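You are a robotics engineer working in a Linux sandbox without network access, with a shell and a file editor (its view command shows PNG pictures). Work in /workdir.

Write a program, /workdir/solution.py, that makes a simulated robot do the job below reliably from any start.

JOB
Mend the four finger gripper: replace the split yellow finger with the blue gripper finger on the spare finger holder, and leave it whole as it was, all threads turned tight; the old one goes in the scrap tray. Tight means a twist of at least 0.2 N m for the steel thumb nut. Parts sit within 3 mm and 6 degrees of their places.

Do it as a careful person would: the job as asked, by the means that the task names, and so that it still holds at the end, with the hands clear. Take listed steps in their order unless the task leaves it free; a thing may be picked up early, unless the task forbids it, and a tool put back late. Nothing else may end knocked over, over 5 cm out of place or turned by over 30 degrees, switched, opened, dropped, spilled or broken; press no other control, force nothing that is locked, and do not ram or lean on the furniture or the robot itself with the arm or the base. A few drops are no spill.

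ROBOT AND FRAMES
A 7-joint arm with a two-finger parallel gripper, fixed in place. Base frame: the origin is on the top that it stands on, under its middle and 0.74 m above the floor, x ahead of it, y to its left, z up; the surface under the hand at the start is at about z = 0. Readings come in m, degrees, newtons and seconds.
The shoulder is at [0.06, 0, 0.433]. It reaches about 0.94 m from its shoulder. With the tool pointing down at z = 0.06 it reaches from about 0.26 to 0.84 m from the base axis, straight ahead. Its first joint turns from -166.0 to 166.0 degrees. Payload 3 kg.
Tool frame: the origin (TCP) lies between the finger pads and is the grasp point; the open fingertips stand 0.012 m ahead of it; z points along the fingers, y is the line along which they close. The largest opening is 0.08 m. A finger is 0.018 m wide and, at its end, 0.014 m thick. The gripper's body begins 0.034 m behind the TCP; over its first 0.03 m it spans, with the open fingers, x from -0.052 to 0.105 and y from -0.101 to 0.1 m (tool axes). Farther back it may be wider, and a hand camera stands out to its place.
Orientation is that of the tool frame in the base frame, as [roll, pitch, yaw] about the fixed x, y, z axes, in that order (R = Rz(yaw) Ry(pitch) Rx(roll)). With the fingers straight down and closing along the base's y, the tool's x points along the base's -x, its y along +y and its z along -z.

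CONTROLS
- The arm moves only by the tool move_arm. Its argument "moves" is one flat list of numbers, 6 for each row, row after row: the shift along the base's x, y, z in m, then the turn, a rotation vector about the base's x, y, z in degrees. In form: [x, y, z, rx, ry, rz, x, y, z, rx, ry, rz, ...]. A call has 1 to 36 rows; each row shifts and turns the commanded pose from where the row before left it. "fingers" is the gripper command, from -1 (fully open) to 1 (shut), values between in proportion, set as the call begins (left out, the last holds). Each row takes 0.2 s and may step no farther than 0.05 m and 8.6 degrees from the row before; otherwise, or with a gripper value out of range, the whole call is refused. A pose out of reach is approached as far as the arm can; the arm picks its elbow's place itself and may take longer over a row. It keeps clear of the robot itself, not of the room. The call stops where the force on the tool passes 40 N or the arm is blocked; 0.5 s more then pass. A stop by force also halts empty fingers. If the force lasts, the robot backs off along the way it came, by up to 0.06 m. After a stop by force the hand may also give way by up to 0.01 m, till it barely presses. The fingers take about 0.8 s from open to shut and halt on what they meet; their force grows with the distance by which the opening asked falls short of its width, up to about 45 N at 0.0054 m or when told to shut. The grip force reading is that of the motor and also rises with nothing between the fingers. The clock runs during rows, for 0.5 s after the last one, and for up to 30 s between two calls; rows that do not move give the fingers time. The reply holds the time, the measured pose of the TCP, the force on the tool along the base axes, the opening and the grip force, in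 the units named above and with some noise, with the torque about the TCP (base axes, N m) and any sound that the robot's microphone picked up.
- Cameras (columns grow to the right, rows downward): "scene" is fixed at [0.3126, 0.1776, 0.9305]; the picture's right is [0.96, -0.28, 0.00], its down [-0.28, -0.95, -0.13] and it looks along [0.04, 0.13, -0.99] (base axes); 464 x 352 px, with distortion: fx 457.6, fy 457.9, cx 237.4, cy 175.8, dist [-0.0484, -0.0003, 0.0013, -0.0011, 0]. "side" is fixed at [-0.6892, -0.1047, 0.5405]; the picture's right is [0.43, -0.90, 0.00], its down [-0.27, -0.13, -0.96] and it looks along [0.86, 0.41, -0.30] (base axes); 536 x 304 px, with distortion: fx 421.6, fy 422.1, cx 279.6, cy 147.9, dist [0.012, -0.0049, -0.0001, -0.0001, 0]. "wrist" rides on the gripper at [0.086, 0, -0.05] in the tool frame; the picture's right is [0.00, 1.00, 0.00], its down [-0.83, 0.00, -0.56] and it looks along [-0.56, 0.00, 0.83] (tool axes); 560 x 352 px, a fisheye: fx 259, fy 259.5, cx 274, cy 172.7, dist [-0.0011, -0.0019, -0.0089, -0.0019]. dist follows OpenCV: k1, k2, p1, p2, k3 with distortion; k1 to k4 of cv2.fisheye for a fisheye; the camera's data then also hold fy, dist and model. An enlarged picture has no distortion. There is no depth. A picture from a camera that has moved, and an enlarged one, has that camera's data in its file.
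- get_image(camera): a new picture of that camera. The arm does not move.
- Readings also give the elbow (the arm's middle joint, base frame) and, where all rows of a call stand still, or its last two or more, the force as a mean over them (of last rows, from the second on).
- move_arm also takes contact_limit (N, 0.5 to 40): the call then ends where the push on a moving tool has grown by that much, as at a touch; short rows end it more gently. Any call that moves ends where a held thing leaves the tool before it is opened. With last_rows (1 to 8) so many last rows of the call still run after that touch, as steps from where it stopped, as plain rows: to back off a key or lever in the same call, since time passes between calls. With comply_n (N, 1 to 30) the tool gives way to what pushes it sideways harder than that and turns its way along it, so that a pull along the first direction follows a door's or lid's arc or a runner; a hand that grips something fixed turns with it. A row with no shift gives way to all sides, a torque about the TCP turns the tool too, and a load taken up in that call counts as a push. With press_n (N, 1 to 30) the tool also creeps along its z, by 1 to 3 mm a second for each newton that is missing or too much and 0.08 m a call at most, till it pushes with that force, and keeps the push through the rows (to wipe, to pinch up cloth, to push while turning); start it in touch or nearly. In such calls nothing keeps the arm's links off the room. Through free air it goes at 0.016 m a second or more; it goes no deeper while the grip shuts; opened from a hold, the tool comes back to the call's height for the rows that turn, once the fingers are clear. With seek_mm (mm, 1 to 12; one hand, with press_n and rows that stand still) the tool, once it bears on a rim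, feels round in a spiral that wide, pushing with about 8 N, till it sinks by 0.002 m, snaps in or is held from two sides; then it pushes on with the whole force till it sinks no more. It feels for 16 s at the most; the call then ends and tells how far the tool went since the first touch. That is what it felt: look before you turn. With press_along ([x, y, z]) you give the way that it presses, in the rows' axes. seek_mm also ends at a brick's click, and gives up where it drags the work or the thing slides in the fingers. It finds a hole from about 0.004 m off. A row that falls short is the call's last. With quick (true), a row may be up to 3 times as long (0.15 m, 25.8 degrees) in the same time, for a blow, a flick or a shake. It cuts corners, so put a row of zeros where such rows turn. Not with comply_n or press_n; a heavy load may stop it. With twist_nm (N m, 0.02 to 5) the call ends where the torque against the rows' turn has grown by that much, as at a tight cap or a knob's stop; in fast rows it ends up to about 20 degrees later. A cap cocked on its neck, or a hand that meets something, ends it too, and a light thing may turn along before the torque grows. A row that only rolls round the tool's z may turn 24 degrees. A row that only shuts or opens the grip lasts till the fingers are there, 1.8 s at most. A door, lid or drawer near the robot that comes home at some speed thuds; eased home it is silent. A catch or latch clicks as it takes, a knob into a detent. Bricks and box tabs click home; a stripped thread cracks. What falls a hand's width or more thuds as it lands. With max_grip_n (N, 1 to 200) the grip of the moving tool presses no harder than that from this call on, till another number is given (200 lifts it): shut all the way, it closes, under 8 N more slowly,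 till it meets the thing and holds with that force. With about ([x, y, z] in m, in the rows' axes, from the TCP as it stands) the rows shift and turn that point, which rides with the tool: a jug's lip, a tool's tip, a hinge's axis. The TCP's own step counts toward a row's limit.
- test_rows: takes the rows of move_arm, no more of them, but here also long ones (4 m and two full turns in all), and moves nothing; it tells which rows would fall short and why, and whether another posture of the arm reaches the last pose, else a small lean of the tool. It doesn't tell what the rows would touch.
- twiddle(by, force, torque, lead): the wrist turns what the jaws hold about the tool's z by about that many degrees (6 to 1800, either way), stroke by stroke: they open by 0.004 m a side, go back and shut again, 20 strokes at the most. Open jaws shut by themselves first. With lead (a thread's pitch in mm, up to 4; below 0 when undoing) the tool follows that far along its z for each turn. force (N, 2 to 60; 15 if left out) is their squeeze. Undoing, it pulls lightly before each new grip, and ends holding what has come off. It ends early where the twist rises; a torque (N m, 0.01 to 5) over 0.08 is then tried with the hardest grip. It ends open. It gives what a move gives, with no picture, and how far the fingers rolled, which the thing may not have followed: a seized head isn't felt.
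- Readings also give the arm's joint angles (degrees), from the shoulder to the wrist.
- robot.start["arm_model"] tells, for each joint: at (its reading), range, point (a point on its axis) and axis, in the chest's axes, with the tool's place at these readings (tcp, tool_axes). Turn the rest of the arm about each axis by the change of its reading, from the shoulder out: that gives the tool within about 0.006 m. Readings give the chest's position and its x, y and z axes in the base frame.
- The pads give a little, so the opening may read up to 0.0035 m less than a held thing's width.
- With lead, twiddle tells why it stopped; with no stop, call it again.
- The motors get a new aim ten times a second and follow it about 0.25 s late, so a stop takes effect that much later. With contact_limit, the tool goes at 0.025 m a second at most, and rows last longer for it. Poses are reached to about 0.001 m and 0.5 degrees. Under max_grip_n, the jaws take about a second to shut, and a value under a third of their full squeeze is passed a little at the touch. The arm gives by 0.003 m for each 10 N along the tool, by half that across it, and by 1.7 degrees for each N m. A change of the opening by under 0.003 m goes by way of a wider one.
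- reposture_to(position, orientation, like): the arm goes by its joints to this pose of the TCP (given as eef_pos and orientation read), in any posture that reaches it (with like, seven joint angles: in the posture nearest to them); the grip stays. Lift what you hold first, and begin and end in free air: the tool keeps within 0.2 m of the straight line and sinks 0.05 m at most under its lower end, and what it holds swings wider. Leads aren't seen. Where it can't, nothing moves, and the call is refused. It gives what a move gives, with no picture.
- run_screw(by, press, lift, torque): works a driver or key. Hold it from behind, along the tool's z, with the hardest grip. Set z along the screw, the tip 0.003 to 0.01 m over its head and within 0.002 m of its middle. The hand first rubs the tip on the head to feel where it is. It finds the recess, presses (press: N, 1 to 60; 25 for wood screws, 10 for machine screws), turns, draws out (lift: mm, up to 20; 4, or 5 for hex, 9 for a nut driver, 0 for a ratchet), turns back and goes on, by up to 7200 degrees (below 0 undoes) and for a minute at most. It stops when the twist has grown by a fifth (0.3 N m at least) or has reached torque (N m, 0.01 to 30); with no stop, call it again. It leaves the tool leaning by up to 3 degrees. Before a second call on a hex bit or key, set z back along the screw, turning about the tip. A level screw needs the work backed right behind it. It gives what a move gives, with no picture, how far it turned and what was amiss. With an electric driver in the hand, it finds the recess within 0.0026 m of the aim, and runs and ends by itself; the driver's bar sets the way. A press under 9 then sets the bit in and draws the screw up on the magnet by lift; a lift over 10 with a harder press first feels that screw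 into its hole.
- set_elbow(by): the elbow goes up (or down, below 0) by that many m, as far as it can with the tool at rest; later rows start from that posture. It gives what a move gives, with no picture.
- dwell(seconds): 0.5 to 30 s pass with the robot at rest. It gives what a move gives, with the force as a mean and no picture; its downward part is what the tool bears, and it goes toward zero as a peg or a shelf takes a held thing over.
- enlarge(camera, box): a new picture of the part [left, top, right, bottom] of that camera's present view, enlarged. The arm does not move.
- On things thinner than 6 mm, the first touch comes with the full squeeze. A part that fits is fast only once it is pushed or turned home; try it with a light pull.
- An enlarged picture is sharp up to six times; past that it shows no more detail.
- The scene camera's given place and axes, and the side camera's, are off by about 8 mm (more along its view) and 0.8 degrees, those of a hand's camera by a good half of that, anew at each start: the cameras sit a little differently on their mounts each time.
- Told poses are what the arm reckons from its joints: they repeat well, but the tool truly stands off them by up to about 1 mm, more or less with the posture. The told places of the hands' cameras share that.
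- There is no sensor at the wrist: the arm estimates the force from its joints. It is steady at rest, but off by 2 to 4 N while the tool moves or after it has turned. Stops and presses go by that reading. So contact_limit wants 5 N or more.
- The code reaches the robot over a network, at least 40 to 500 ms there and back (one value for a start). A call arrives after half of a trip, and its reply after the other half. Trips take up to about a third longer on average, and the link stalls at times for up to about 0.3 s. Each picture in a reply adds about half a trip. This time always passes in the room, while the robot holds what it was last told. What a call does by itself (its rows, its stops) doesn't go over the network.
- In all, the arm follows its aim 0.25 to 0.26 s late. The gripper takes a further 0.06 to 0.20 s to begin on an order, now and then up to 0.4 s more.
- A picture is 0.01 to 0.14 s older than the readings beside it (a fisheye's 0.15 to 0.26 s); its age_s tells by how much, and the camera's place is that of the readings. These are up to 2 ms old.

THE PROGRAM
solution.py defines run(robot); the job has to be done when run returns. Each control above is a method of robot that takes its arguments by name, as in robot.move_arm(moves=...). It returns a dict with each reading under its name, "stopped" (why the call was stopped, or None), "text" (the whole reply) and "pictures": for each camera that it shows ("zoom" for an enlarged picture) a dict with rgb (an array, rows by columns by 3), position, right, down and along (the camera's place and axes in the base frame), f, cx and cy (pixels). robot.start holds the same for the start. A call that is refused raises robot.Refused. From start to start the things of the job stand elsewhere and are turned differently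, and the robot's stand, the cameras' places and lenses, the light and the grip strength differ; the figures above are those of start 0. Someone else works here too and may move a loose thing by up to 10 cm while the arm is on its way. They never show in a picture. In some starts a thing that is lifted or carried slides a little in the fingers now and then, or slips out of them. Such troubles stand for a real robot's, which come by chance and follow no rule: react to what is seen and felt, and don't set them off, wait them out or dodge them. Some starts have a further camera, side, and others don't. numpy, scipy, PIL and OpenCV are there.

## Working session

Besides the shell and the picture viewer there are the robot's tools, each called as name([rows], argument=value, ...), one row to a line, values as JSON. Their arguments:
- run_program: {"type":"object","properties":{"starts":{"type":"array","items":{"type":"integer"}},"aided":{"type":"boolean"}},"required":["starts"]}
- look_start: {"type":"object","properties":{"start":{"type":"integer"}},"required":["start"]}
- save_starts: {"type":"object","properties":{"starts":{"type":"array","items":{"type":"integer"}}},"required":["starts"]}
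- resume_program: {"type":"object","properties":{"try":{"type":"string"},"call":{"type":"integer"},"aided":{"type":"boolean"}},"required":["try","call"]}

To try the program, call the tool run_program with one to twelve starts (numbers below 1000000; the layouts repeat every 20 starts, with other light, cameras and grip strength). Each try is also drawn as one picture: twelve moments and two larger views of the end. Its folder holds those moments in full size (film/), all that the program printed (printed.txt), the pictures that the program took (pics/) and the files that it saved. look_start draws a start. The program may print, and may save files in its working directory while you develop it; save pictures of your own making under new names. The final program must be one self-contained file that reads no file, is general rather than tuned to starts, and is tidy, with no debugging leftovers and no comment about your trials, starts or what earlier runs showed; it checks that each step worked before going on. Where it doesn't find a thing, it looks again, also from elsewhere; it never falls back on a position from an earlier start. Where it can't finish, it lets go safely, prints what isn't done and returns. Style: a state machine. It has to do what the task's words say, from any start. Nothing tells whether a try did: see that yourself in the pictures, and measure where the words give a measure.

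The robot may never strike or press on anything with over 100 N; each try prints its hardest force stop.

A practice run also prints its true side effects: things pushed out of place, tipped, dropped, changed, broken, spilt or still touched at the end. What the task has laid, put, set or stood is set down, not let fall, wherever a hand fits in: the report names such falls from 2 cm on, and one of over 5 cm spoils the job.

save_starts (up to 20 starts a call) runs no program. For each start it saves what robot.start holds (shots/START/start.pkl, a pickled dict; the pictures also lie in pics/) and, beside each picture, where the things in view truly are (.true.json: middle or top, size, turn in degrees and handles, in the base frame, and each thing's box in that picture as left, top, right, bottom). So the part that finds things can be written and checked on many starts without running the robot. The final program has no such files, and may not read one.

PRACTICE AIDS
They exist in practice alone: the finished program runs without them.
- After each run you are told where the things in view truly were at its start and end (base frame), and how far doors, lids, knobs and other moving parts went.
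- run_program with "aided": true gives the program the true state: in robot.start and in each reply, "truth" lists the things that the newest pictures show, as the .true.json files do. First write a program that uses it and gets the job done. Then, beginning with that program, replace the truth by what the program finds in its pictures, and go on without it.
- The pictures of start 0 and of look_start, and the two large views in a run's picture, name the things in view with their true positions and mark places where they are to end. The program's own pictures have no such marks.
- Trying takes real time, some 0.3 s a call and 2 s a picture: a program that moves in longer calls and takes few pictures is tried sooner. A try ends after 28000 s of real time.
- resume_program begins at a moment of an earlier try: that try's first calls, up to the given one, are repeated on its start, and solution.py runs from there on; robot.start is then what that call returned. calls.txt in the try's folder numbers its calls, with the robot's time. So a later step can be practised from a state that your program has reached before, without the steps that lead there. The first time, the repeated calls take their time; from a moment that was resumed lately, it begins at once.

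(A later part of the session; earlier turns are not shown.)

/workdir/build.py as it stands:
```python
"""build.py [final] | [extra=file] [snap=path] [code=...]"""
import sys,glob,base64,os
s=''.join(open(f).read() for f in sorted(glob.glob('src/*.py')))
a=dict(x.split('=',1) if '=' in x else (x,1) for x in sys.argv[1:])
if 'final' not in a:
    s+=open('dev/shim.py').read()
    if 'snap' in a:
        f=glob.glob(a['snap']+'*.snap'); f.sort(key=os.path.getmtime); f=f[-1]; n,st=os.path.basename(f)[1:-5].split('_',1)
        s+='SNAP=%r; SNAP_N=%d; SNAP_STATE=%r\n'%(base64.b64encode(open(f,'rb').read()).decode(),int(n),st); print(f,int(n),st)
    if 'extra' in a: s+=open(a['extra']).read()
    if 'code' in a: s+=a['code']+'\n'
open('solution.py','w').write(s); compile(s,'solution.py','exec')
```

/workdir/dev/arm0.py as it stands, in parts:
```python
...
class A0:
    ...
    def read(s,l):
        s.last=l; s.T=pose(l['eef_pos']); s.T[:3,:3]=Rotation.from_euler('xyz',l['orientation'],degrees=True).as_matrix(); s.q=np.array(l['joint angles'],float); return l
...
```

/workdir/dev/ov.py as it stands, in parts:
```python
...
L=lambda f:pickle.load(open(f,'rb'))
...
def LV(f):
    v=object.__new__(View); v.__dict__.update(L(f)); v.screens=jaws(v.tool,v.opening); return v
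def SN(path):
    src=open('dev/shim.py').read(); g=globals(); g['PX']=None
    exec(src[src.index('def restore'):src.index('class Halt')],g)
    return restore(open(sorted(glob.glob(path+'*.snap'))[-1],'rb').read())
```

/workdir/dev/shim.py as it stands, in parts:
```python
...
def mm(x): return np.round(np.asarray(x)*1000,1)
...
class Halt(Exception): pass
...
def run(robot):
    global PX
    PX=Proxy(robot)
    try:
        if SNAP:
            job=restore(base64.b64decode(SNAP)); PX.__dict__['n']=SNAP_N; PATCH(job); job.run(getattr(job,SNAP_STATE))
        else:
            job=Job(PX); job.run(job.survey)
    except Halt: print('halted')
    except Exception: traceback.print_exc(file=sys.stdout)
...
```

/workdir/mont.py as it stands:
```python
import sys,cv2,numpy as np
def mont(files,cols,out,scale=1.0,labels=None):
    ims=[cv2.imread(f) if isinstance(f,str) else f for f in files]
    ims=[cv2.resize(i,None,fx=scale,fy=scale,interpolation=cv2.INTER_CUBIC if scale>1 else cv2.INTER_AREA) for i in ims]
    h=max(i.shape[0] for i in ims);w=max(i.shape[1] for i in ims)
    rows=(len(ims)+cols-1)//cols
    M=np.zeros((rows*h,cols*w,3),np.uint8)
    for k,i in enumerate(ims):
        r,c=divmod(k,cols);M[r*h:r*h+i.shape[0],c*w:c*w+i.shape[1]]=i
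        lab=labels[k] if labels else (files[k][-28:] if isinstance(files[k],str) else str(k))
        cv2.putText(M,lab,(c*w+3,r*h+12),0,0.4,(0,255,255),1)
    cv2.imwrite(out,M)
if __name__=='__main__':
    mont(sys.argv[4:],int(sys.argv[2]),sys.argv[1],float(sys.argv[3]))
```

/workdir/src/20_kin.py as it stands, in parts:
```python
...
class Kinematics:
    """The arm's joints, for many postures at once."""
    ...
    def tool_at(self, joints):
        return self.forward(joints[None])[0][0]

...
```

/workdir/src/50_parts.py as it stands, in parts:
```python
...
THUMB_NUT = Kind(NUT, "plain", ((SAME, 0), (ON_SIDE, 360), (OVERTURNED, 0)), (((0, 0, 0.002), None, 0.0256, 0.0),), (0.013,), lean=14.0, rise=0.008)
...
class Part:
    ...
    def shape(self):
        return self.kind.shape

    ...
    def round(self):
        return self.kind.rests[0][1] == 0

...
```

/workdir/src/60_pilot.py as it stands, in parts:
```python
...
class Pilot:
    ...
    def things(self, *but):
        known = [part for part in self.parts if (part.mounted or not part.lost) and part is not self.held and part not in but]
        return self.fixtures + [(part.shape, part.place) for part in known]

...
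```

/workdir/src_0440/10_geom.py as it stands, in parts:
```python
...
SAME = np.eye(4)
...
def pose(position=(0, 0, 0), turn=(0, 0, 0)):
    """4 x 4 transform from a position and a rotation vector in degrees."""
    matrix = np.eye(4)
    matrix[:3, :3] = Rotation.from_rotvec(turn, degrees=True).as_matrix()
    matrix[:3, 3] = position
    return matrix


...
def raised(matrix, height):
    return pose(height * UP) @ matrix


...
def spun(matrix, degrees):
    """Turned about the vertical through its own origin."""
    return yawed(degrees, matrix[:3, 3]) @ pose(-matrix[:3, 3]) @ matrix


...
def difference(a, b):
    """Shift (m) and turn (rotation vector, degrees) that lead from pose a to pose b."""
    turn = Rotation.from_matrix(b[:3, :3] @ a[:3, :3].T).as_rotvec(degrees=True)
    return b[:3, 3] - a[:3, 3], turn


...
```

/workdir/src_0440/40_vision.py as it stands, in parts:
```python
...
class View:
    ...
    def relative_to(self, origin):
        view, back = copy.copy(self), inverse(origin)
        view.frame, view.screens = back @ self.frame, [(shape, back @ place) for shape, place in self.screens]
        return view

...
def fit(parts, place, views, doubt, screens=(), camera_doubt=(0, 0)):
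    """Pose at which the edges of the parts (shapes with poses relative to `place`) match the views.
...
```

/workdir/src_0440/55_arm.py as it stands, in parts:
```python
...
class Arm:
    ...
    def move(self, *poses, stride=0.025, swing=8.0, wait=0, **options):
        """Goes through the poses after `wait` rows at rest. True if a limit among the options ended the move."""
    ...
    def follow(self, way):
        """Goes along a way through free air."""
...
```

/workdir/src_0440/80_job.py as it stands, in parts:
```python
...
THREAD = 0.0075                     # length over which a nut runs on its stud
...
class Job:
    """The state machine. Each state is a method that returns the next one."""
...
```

```bash
cd /workdir && sed -i 's/job=restore(base64.b64decode(SNAP));/job=restore(base64.b64decode(SNAP)); job.setbacks=0;/' dev/shim.py && python3 build.py snap=runs/026_start2/s0356_choose extra=dev/x4.py "code=HALT=lambda job,name: job.setbacks>0"
```

```text
runs/026_start2/s0356_choose.snap 356 choose
```

resume_program(try="026_start2", call=356, aided=true)

```text
start 2: the program ran to its end; ended at 1150 s after 97 calls; force stops 0; side effects: mend retainer is still touched; picture: runs/033_start2/film.png
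truly, at the start (base frame, m): blue gripper finger middle [0.403, 0.318, 0.115], turned 135.0 degrees; blue gripper finger middle [0.193, 0.271, 0.049], turned -39.0 degrees; blue gripper finger middle [0.438, 0.283, 0.115], turned -45.0 degrees; blue gripper finger middle [0.41, 0.255, 0.115], turned -45.0 degrees; retainer plate middle [0.407, 0.286, 0.076], turned -135.0 degrees; red spacer middle [0.455, 0.334, 0.085], turned -135.0 degrees; red spacer middle [0.359, 0.238, 0.085], turned -135.0 degrees; steel thumb nut middle [0.455, 0.334, 0.097], turned -135.0 degrees; steel thumb nut middle [0.359, 0.238, 0.097], turned -135.0 degrees; split yellow finger middle [0.375, 0.29, 0.115], turned 135.0 degrees; mend scrap top [0.626, 0.477, 0.004], turned -135.0 degrees; spare finger holder middle [0.166, 0.187, 0.007], turned -135.0 degrees
truly, at the end (base frame, m): blue gripper finger middle [0.361, 0.373, 0.01], turned 105.0 degrees; blue gripper finger middle [0.193, 0.271, 0.049], turned -39.0 degrees; blue gripper finger middle [0.478, 0.275, 0.015], turned -45.0 degrees; blue gripper finger middle [0.41, 0.255, 0.115], turned -45.0 degrees; retainer plate middle [0.407, 0.285, 0.197], turned -135.0 degrees; red spacer middle [0.463, 0.428, 0.005], turned -135.0 degrees; red spacer middle [0.392, 0.498, 0.005], turned -136.0 degrees; steel thumb nut middle [0.534, 0.386, 0.008], turned -74.0 degrees; steel thumb nut middle [0.582, 0.718, 0.008], turned 66.0 degrees; split yellow finger middle [0.375, 0.29, 0.115], turned 135.0 degrees; mend scrap top [0.626, 0.477, 0.004], turned -135.0 degrees; gripper leaflet middle [0.566, 0.142, 0.133], turned -143.0 degrees; scrap tray middle [0.626, 0.477, 0.015], turned -135.0 degrees; spare finger holder middle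 [0.166, 0.187, 0.007], turned -135.0 degrees; stock carton middle [0.831, 0.286, 0.035], turned -138.0 degrees
[356 t0 cpu0] reach retainer plate 
   fit confirm [361] q 0.94 [ 0.3  0.6 -0.1] [ 0.2 -0.1 -0.1]
[363 t947 cpu2] lift retainer plate 
lifted [(0.18, 0)] 0.0337
   fit locate_in_hand [369] q 0.93 [ 0.7 -0.  -0.1] [ 0.  -0.   0.2]
   taught [-0.2  0.1  0. ] [ 0.04 -0.23 -0.33] [(0.18, 0)]
0 0 0 ok True h 10.8 off [ 0.4 -0.2 10.8] [ 0.1  -0.   -0.11] [ 1.5 -1.3 -2.3] [(0.087, 0)]
   rub 0.0008 9.5 [ 0.6 -1.2 -2.2] [(0.086, 0)]
   rub 0.0014 9.4 [-0.2  0.2 -1.3] [(0.085, 0)]
   down True 1.1 [ 1.3  1.8 -2. ] [(0.077, 0)]
   up True 104.6
   fit locate_in_hand [384] q 0.94 [ 0.  -0.2  0.2] [ 0.  -0.2 -0.1]
   taught [-0.1 -0.1 -0.2] [ 0.03 -0.42 -0.18] [(0.18, 0)]
0.0012 0 0 ok True h 11.1 off [ 0.6 -0.2 11.1] [ 0.1  -0.   -0.11] [-1.2 -0.9 -0.7] [(0.087, 0)]
   rub 0.0008 9.6 [-1.6 -0.3 -1.8] [(0.085, 0)]
   rub 0.0014 8.9 [-1.9 -1.1 -2.4] [(0.085, 0)]
   down True 0.2 [-0.6 -0.6 -0.9] [(0.076, 0)]
   up True 103.6
   fit locate_in_hand [399] q 0.93 [-0.  -0.1  0. ] [ 0.   0.  -0.1]
   taught [-0.  -0.1 -0.2] [-0.01 -0.42 -0.1 ] [(0.179, 0)]
0 0.0012 0 ok False h 33.1 off [-0.1  1.5 33.1] [-0.   0.3 -0. ] [ 0.3 -0.7  0.3] [(0.127, 16)]
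   rub 0.0008 32.5 [2.9 2.2 2.4] [(0.126, 15)]
   rub 0.0014 32.7 [1.2 3.3 2.8] [(0.126, 15)]
   down False 24.2 [ 4.8  2.1 -2.9] [(0.117, 15)]
   up True 103.7
   fit locate_in_hand [418] q 0.26 [ 1.2  0.8 -4.6] [0.5 3.6 0.7]
   fit locate_in_hand [418] q 0.90 [ -0.9  -0.3 -18.2] [-0.3 16.1 -0.3]
   taught [ 1.6  1.2 17.9] [ 0.33 15.69  0.12] [(0.198, 16)]
0 0 0.5 ok False h 24.0 off [ 0.9  0.1 24. ] [ 0.  -0.2  0.4] [ 0.5  1.  -3. ] [(0.117, 15)]
   rub 0.0008 24.0 [2.2 2.2 0. ] [(0.118, 16)]
   rub 0.0014 23.9 [2.6 2.6 0.8] [(0.117, 16)]
   down False 23.9 [ 4.   4.2 -3.1] [(0.117, 16)]
   up True 103.8
   fit locate_in_hand [434] q 0.91 [ 0.1 -0.   0.2] [-0.1 -0.2  0. ]
   taught [ 1.5  1.1 17.8] [ 0.39 15.48  0.11] [(0.197, 16)]
-0.0008 -0.0008 0 ok False h 23.9 off [ 0.7 -0.6 23.9] [ 0.1  -0.2  -0.01] [ 0.8  3.5 -3.1] [(0.117, 15)]
   rub 0.0008 23.7 [ 2.   6.8 -0.2] [(0.117, 15)]
   rub 0.0014 23.7 [ 2.1  7.2 -0.2] [(0.117, 15)]
   down False 23.7 [ 0.6  3.6 -2.8] [(0.117, 15)]
   up True 103.5
   fit locate_in_hand [452] q 0.92 [0.  0.  0.2] [ 0.  -0.1 -0. ]
   taught [ 1.5  1.1 17.6] [ 0.36 15.34  0.13] [(0.197, 16)]
halted
```

```bash
cd /workdir && cat > dev/x5.py <<'E'

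def PATCH(job):
    a=job.arm
    def carry(self):
        T=raised(a.aim,0.1); a.follow([T]); T=a.aim
        def rep(tag):
            s,t=difference(a.aim,a.tool); print(tag,mm(s),np.round(t,2),'rel',mm(a.tool[:3,3]-T[:3,3]))
        rep('start')
        for i in range(5): a.move(raised(a.aim,-0.006),stride=0.0061); rep('A')
        for i in range(5): a.move(raised(a.aim,-0.006),stride=0.0021); rep('B')
        a.move(wait=10); rep('wait')
        for i in range(6): a.move(pose((0.0003,0,0))@a.aim); rep('D')
        for i in range(6): a.move(pose((0,0.0003,-0.003))@a.aim); rep('F')
        for i in range(4): g=pose((0,0.0003,0))@a.aim; a.move(spun(g,3),g); rep('G')
        for i in range(4): g=pose((0.0003,0,0))@a.aim; a.move(raised(g,0.012),g); rep('H')
        for i in range(4): g=a.aim; a.move(raised(g,0.002),g); rep('I')
        for i in range(4): g=a.aim; a.move(raised(g,0.002),g,comply_n=5); rep('J')
        raise Halt()
    Job.carry=carry
E
python3 build.py snap=runs/026_start2/s0356_choose extra=dev/x5.py "code=HALT=lambda job,name: job.setbacks>0"
```

```text
runs/026_start2/s0356_choose.snap 356 choose
```

resume_program(try="026_start2", call=356)

```text
start 2: the program ran to its end; ended at 1017 s after 50 calls; force stops 0; side effects: mend retainer is still touched; picture: runs/034_start2/film.png
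truly, at the start (base frame, m): blue gripper finger middle [0.403, 0.318, 0.115], turned 135.0 degrees; blue gripper finger middle [0.193, 0.271, 0.049], turned -39.0 degrees; blue gripper finger middle [0.438, 0.283, 0.115], turned -45.0 degrees; blue gripper finger middle [0.41, 0.255, 0.115], turned -45.0 degrees; retainer plate middle [0.407, 0.286, 0.076], turned -135.0 degrees; red spacer middle [0.455, 0.334, 0.085], turned -135.0 degrees; red spacer middle [0.359, 0.238, 0.085], turned -135.0 degrees; steel thumb nut middle [0.455, 0.334, 0.097], turned -135.0 degrees; steel thumb nut middle [0.359, 0.238, 0.097], turned -135.0 degrees; split yellow finger middle [0.375, 0.29, 0.115], turned 135.0 degrees; mend scrap top [0.626, 0.477, 0.004], turned -135.0 degrees; spare finger holder middle [0.166, 0.187, 0.007], turned -135.0 degrees
truly, at the end (base frame, m): blue gripper finger middle [0.403, 0.319, 0.115], turned 135.0 degrees; blue gripper finger middle [0.193, 0.271, 0.049], turned -39.0 degrees; blue gripper finger middle [0.438, 0.283, 0.115], turned -45.0 degrees; blue gripper finger middle [0.41, 0.255, 0.115], turned -45.0 degrees; retainer plate middle [0.41, 0.29, 0.202], turned -135.0 degrees; red spacer middle [0.463, 0.428, 0.005], turned -135.0 degrees; red spacer middle [0.392, 0.498, 0.005], turned -136.0 degrees; steel thumb nut middle [0.534, 0.386, 0.008], turned -74.0 degrees; steel thumb nut middle [0.582, 0.718, 0.008], turned 66.0 degrees; split yellow finger middle [0.375, 0.29, 0.115], turned 135.0 degrees; mend scrap top [0.626, 0.477, 0.004], turned -135.0 degrees; gripper leaflet middle [0.566, 0.142, 0.133], turned -143.0 degrees; scrap tray middle [0.626, 0.477, 0.015], turned -135.0 degrees; spare finger holder middle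 [0.166, 0.187, 0.007], turned -135.0 degrees; stock carton middle [0.831, 0.286, 0.035], turned -138.0 degrees
tart [ 0.1 -0.3  0.2] [ 0.18 -0.02 -0.23] rel [ 0.1 -0.3  0.2]
A [0.4 0.1 0.6] [ 0.25 -0.09 -0.23] rel [ 0.4  0.1 -5.4]
A [-0.1 -0.1  0.3] [ 0.18 -0.02 -0.23] rel [ -0.1  -0.1 -11.7]
A [0.1 0.2 0.1] [ 0.25 -0.09 -0.23] rel [  0.1   0.2 -17.9]
A [0.1 0.2 0.3] [ 0.18 -0.02 -0.23] rel [  0.1   0.2 -23.7]
A [ 0.3 -0.1  0.4] [ 0.25 -0.09 -0.33] rel [  0.3  -0.1 -29.6]
B [0.2 0.2 0.2] [ 0.18 -0.02 -0.23] rel [  0.2   0.2 -35.8]
B [ 0.3 -0.8 -0.4] [ 0.25 -0.09 -0.23] rel [  0.3  -0.8 -42.4]
B [-0.3 -0.3  0.6] [ 0.25 -0.09 -0.23] rel [ -0.3  -0.3 -47.4]
B [-0.3 -0.2  0.3] [ 0.25 -0.09 -0.23] rel [ -0.3  -0.2 -53.7]
B [ 0.2 -0.1  0.5] [ 0.25 -0.09 -0.23] rel [  0.2  -0.1 -59.5]
wait [ 0.1 -0.1  0.6] [ 0.25 -0.09 -0.23] rel [  0.1  -0.1 -59.4]
D [-0.1 -0.1  0.6] [ 0.25 -0.09 -0.23] rel [  0.2  -0.1 -59.4]
D [-0.5 -0.1  0.6] [ 0.25 -0.09 -0.23] rel [  0.1  -0.1 -59.4]
D [ 0.6 -0.3 -0.2] [ 0.25 -0.09 -0.23] rel [  1.5  -0.3 -60.2]
D [ 0.2 -0.2  0.2] [ 0.25 -0.09 -0.23] rel [  1.4  -0.2 -59.8]
D [-0.1 -0.2  0.2] [ 0.25 -0.09 -0.23] rel [  1.4  -0.2 -59.8]
D [-0.3 -0.2  0.2] [ 0.25 -0.09 -0.23] rel [  1.5  -0.2 -59.8]
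F [-0.1 -0.2 -0.2] [ 0.25 -0.09 -0.23] rel [  1.7   0.1 -63.2]
F [ 0.1 -0.4  0.2] [ 0.25 -0.09 -0.23] rel [  1.9   0.2 -65.8]
F [ 0.1 -0.7  0.1] [ 0.25 -0.09 -0.23] rel [  1.9   0.2 -68.9]
F [0.1 0.1 0.4] [ 0.25 -0.09 -0.23] rel [  1.9   1.3 -71.6]
F [ 0.2 -0.2  0.7] [ 0.25 -0.09 -0.23] rel [  2.    1.3 -74.3]
F [ 0.3 -0.3  0.5] [ 0.18 -0.02 -0.23] rel [  2.1   1.5 -77.5]
G [-0.2 -0.1  0.2] [-0.03  0.19  0.07] rel [  1.6   2.  -77.8]
G [-0.2 -0.4  0.1] [-0.1  -0.16 -0.11] rel [  1.6   2.  -77.9]
G [ 0.1  0.3 -0.2] [ 0.25 -0.09 -0.23] rel [  1.9   3.  -78.2]
G [-0.1  0.1  0.7] [ 0.25 -0.09 -0.23] rel [  1.7   3.1 -77.3]
H [-0.2 -0.3  0.6] [ 0.25 -0.09 -0.33] rel [  1.9   2.7 -77.4]
H [ 0.2 -0.8 -0.1] [ 0.25 -0.09 -0.23] rel [  2.6   2.2 -78.1]
H [ 0.2 -0.4 -0.1] [ 0.25 -0.09 -0.23] rel [  2.9   2.6 -78.1]
H [ 0.2 -0.1  0.4] [ 0.25 -0.09 -0.23] rel [  3.2   2.9 -77.6]
I [ 0.1 -0.1  0.1] [ 0.25 -0.09 -0.23] rel [  3.1   2.9 -77.9]
I [ 0.2 -0.   0.5] [ 0.25 -0.09 -0.23] rel [  3.2   3.  -77.5]
I [ 0.2 -0.   0.1] [ 0.25 -0.09 -0.23] rel [  3.2   3.  -77.9]
I [0.3 0.1 0.5] [ 0.25 -0.09 -0.23] rel [  3.3   3.1 -77.5]
J [0.3 0.1 0.5] [ 0.25 -0.09 -0.23] rel [  3.3   3.1 -77.5]
J [0.3 0.1 0.5] [ 0.25 -0.09 -0.23] rel [  3.3   3.1 -77.5]
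J [0.1 0.2 0.2] [ 0.18 -0.16 -0.22] rel [  3.1   3.2 -77.8]
J [-0.1  0.4  0.3] [ 0.18 -0.16 -0.22] rel [  2.9   3.4 -77.7]
halted
```

```bash
cd /workdir && cat > t42.py <<'E'
exec(open('dev/ov.py').read())
import re
k=Kinematics(L('shots/2/start.pkl'))
for l in open('runs/034_start2/moves.txt').readlines()[9:45]:
    A=re.findall(r'\[[^\]]*\]',l); p=np.array(eval(A[0])); j=np.array(eval(A[4]))
    print(l.split()[0],p,A[1],j,np.round(1000*(k.tool_at(j)[:3,3]-p),1))
E
python3 t42.py
```

```text
368 [0.4527 0.3321 0.284 ] [179.9, -3.8, -135.2] [ 37.3   8.3   2.9 131.   -0.9  44.5  -3.8] [ 0.5 -0.5  0.2]
369 [0.4522 0.3319 0.2777] [179.9, -3.9, -135.2] [ 37.3   9.    3.  131.2  -1.   43.7  -3.7] [ 0.1  0.2 -0.1]
370 [0.4524 0.3322 0.2715] [179.9, -3.8, -135.2] [ 37.3   9.7   3.  131.3  -1.1  42.8  -3.7] [0.3 0.3 0.3]
371 [0.4524 0.3322 0.2657] [179.9, -3.9, -135.2] [ 37.3  10.4   3.  131.5  -1.1  42.   -3.6] [-0.3 -0.  -0.5]
372 [0.4526 0.3319 0.2598] [179.9, -3.8, -135.3] [ 37.2  11.    3.  131.7  -1.2  41.1  -3.6] [ 0.  -0.4 -0.1]
373 [0.4525 0.3322 0.2536] [179.9, -3.9, -135.2] [ 37.2  11.8   3.  131.7  -1.3  40.4  -3.5] [ 0.2 -0.6 -0.1]
374 [0.4526 0.3312 0.247 ] [179.9, -3.8, -135.2] [ 37.2  12.5   3.  131.9  -1.4  39.4  -3.6] [-0.1  0.4  0.2]
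375 [0.452  0.3317 0.242 ] [179.9, -3.8, -135.2] [ 37.2  13.1   3.  132.   -1.5  38.8  -3.4] [ 0.  -0.5 -0. ]
376 [0.452  0.3318 0.2357] [179.9, -3.8, -135.2] [ 37.2  14.    3.  132.   -1.6  37.9  -3.3] [ 0.2 -0.3 -0.6]
377 [0.4525 0.3319 0.2299] [179.9, -3.8, -135.2] [ 37.2  14.7   3.  132.   -1.7  37.2  -3.3] [-0.3 -0.2 -0.2]
378 [0.4524 0.3319 0.23  ] [179.9, -3.8, -135.2] [ 37.2  14.7   3.  132.   -1.6  37.2  -3.3] [-0.2 -0.2 -0.3]
379 [0.4525 0.3319 0.23  ] [179.9, -3.8, -135.2] [ 37.2  14.7   3.  132.   -1.6  37.2  -3.3] [-0.3 -0.2 -0.3]
380 [0.4524 0.3319 0.23  ] [179.9, -3.8, -135.2] [ 37.2  14.7   3.  132.   -1.6  37.2  -3.3] [-0.2 -0.2 -0.3]
381 [0.4538 0.3317 0.2292] [179.9, -3.8, -135.2] [ 37.1  14.9   3.  131.8  -1.7  37.2  -3.4] [-0.3 -0.1 -0. ]
382 [0.4537 0.3318 0.2296] [179.9, -3.8, -135.2] [ 37.2  14.8   3.  131.8  -1.7  37.2  -3.4] [-0.5  0.7  0.5]
383 [0.4537 0.3318 0.2296] [179.9, -3.8, -135.2] [ 37.1  14.8   3.  131.8  -1.7  37.2  -3.4] [0.1 0.1 0.5]
384 [0.4538 0.3318 0.2296] [179.9, -3.8, -135.2] [ 37.1  14.8   3.  131.8  -1.7  37.2  -3.4] [0.  0.1 0.5]
385 [0.454  0.3321 0.2262] [179.9, -3.8, -135.2] [ 37.1  15.4   3.  131.7  -1.7  36.9  -3.3] [-0.4 -0.3 -0.5]
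386 [0.4542 0.3322 0.2236] [179.9, -3.8, -135.2] [ 37.1  15.7   3.  131.6  -1.8  36.5  -3.3] [0.4 0.4 0.5]
387 [0.4542 0.3322 0.2205] [179.9, -3.8, -135.2] [ 37.1  16.1   3.  131.6  -1.8  36.1  -3.3] [0.3 0.5 0.5]
388 [0.4542 0.3333 0.2178] [179.9, -3.8, -135.2] [ 37.2  16.6   3.  131.5  -1.9  35.8  -3.2] [-0.2  0.2 -0.3]
389 [0.4543 0.3333 0.2151] [179.9, -3.8, -135.2] [ 37.2  17.    3.  131.5  -1.9  35.4  -3.1] [-0.4  0.3 -0.6]
390 [0.4544 0.3335 0.2119] [179.9, -3.9, -135.2] [ 37.2  17.4   3.  131.4  -2.   35.1  -3.1] [-0.2  0.4 -0.1]
391 [0.4539 0.334  0.2116] [179.9, -4.2, -134.9] [ 39.9  17.5   0.4 131.2  -0.6  35.5  -4.3] [ 0.1 -0.2 -0.2]
392 [0.4539 0.334  0.2115] [-179.8, -4.0, -135.1] [ 40.1  17.5   0.3 131.3  -1.1  35.3  -3.7] [-0.3  0.1 -0.4]
393 [0.4542 0.335  0.2112] [179.9, -3.8, -135.2] [ 39.8  17.5   0.5 131.3  -0.6  35.   -3.9] [ 0.5 -0.5  0.3]
394 [0.454  0.3351 0.2121] [179.9, -3.8, -135.2] [ 39.8  17.4   0.6 131.3  -0.7  35.   -3.8] [0.4 0.4 0.3]
395 [0.4542 0.3347 0.212 ] [179.9, -3.8, -135.3] [ 39.7  17.4   0.7 131.3  -0.7  35.   -3.8] [0.1 0.8 0.4]
396 [0.4549 0.3342 0.2113] [179.9, -3.8, -135.2] [ 39.5  17.5   0.7 131.3  -0.8  35.   -3.9] [ 0.4 -0.4  0.2]
397 [0.4552 0.3346 0.2113] [179.9, -3.8, -135.2] [ 39.4  17.6   0.8 131.2  -0.9  35.   -3.8] [ 0.4 -0.5 -0.1]
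398 [0.4555 0.3349 0.2118] [179.9, -3.8, -135.2] [ 39.3  17.5   0.9 131.2  -0.9  35.1  -3.8] [ 0.1 -0.7  0.1]
399 [0.4554 0.3349 0.2115] [179.9, -3.8, -135.2] [ 39.3  17.6   0.9 131.2  -0.9  35.1  -3.8] [-0.1 -0.9 -0.5]
400 [0.4555 0.335  0.2119] [179.9, -3.8, -135.2] [ 39.3  17.5   0.9 131.1  -0.9  35.1  -3.8] [ 0.8 -0.2  0.6]
401 [0.4555 0.335  0.2115] [179.9, -3.8, -135.2] [ 39.3  17.6   1.  131.1  -0.9  35.1  -3.8] [-0.2  0.3  0.1]
402 [0.4556 0.3351 0.2119] [179.9, -3.8, -135.2] [ 39.3  17.5   1.  131.1  -0.9  35.1  -3.8] [0.  0.4 0.6]
403 [0.4556 0.3351 0.2119] [179.9, -3.8, -135.2] [ 39.3  17.5   1.  131.1  -0.9  35.1  -3.8] [0.  0.4 0.6]
```

```bash
cd /workdir && cat > t43.py <<'E'
exec(open('dev/ov.py').read())
# size of nut / spacer models against known heights
def scaled(shape,k):
    s=copy.copy(shape); s.edges=shape.edges*(k,k,1); s.flanks=shape.flanks*(k,k,1,1,1,1); return s
cases=[('runs/026_start2/s0159_reach',167,'near thumb nut'),('runs/025_start2/s0039_reach',44,'far thumb nut'),('runs/026_start2/s0307_reach',315,'near spacer'),('runs/026_start2/s0333_reach',338,'far spacer'),
('runs/026_start2/s0333_choose',333,'near spacer'),('runs/026_start2/s0356_choose',356,'far spacer'),('runs/025_start2/s0159_choose',159,'far thumb nut')]
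for sn,n,name in cases:
    job=SN(sn); p=[p for p in job.parts if p.name==name][0]
    v=LV(sn.rsplit('/',1)[0]+f'/v{n:04d}.pkl'); out=[]
    for k in (1,1.008,1.016):
        P,q=fit([(scaled(p.shape,k),SAME)],p.place,[v],(0.002,0.002,0.004,0,0,0),job.pilot.things(p)); out.append((np.round(1000*(P[:3,3]-p.place[:3,3]),1),round(q,2)))
    print(name,n,round(np.linalg.norm(v.eye-p.place[:3,3]),3),*out)
for sn,n in (('runs/026_start2/s0268_set_down',269),('runs/025_start2/s0149_set_down',150),('runs/026_start2/s0323_set_down',324),('runs/026_start2/s0346_set_down',347)):
    job=SN(sn); p=job.pilot.held; v=LV(sn.rsplit('/',1)[0]+f'/v{n:04d}.pkl'); out=[]; G=job.pilot.grasp
    for k in (1,1.008,1.016):
        P,q=fit([(scaled(p.shape,k),G)],SAME,[v.relative_to(v.tool)],(0.002,0.001,0.003,0,0,0)); out.append((np.round(1000*v.tool[:3,:3]@P[:3,3]+[0,0,1000*(p.place[2,3]-p.seat[2,3]-THREAD*(p.kind is THUMB_NUT))],1),round(q,2)))
    print(p.name,n,*out)
E
python3 t43.py
```

```text
near thumb nut 167 0.153 (array([-0. ,  0.4,  1.8]), 0.92) (array([-0.4,  0.1,  0.8]), 0.93) (array([-0.8, -0.3, -0.1]), 0.93)
far thumb nut 44 0.154 (array([-0.3,  0.2,  1.9]), 0.95) (array([0.1, 0.5, 0.9]), 0.94) (array([0.5, 0.9, 0. ]), 0.94)
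near spacer 315 0.155 (array([-0.1,  0.8,  1.9]), 0.98) (array([-0.5,  0.5,  1. ]), 0.98) (array([-0.8,  0.2,  0.1]), 0.98)
far spacer 338 0.154 (array([-0.4,  0.1,  2.1]), 0.93) (array([-0.1,  0.4,  1.2]), 0.92) (array([0.3, 0.7, 0.2]), 0.93)
near spacer 333 0.22 (array([0.4, 0.4, 2.1]), 0.99) (array([0.1, 0.1, 0.8]), 0.99) (array([-0.2, -0.1, -0.3]), 0.99)
far spacer 356 0.22 (array([-0.3, -0.3,  1.7]), 0.99) (array([-0.1, -0.1,  0.5]), 1.0) (array([ 0.2,  0.2, -0.7]), 1.0)
far thumb nut 159 0.213 (array([-0.1, -0.6,  1.8]), 0.79) (array([ 0. , -0.2,  0.4]), 0.79) (array([ 0.1,  0.3, -0.9]), 0.78)
near thumb nut 269 (array([0.3, 0.1, 2.9]), 0.77) (array([ 0.2, -0.4,  2.4]), 0.78) (array([ 0.1, -0.9,  1.8]), 0.79)
far thumb nut 150 (array([0.1, 0.1, 3.2]), 0.98) (array([0.2, 0.5, 2.7]), 0.97) (array([0.3, 1. , 2.2]), 0.97)
near spacer 324 (array([ 0.5, -0.4,  0.9]), 0.94) (array([ 0.3, -0.5,  0.7]), 0.81) (array([ 0.1, -0.8,  0.3]), 0.79)
far spacer 347 (array([ 0.6, -0. ,  0.8]), 0.98) (array([0.8, 0.2, 0.4]), 0.98) (array([1. , 0.4, 0.1]), 0.85)
```

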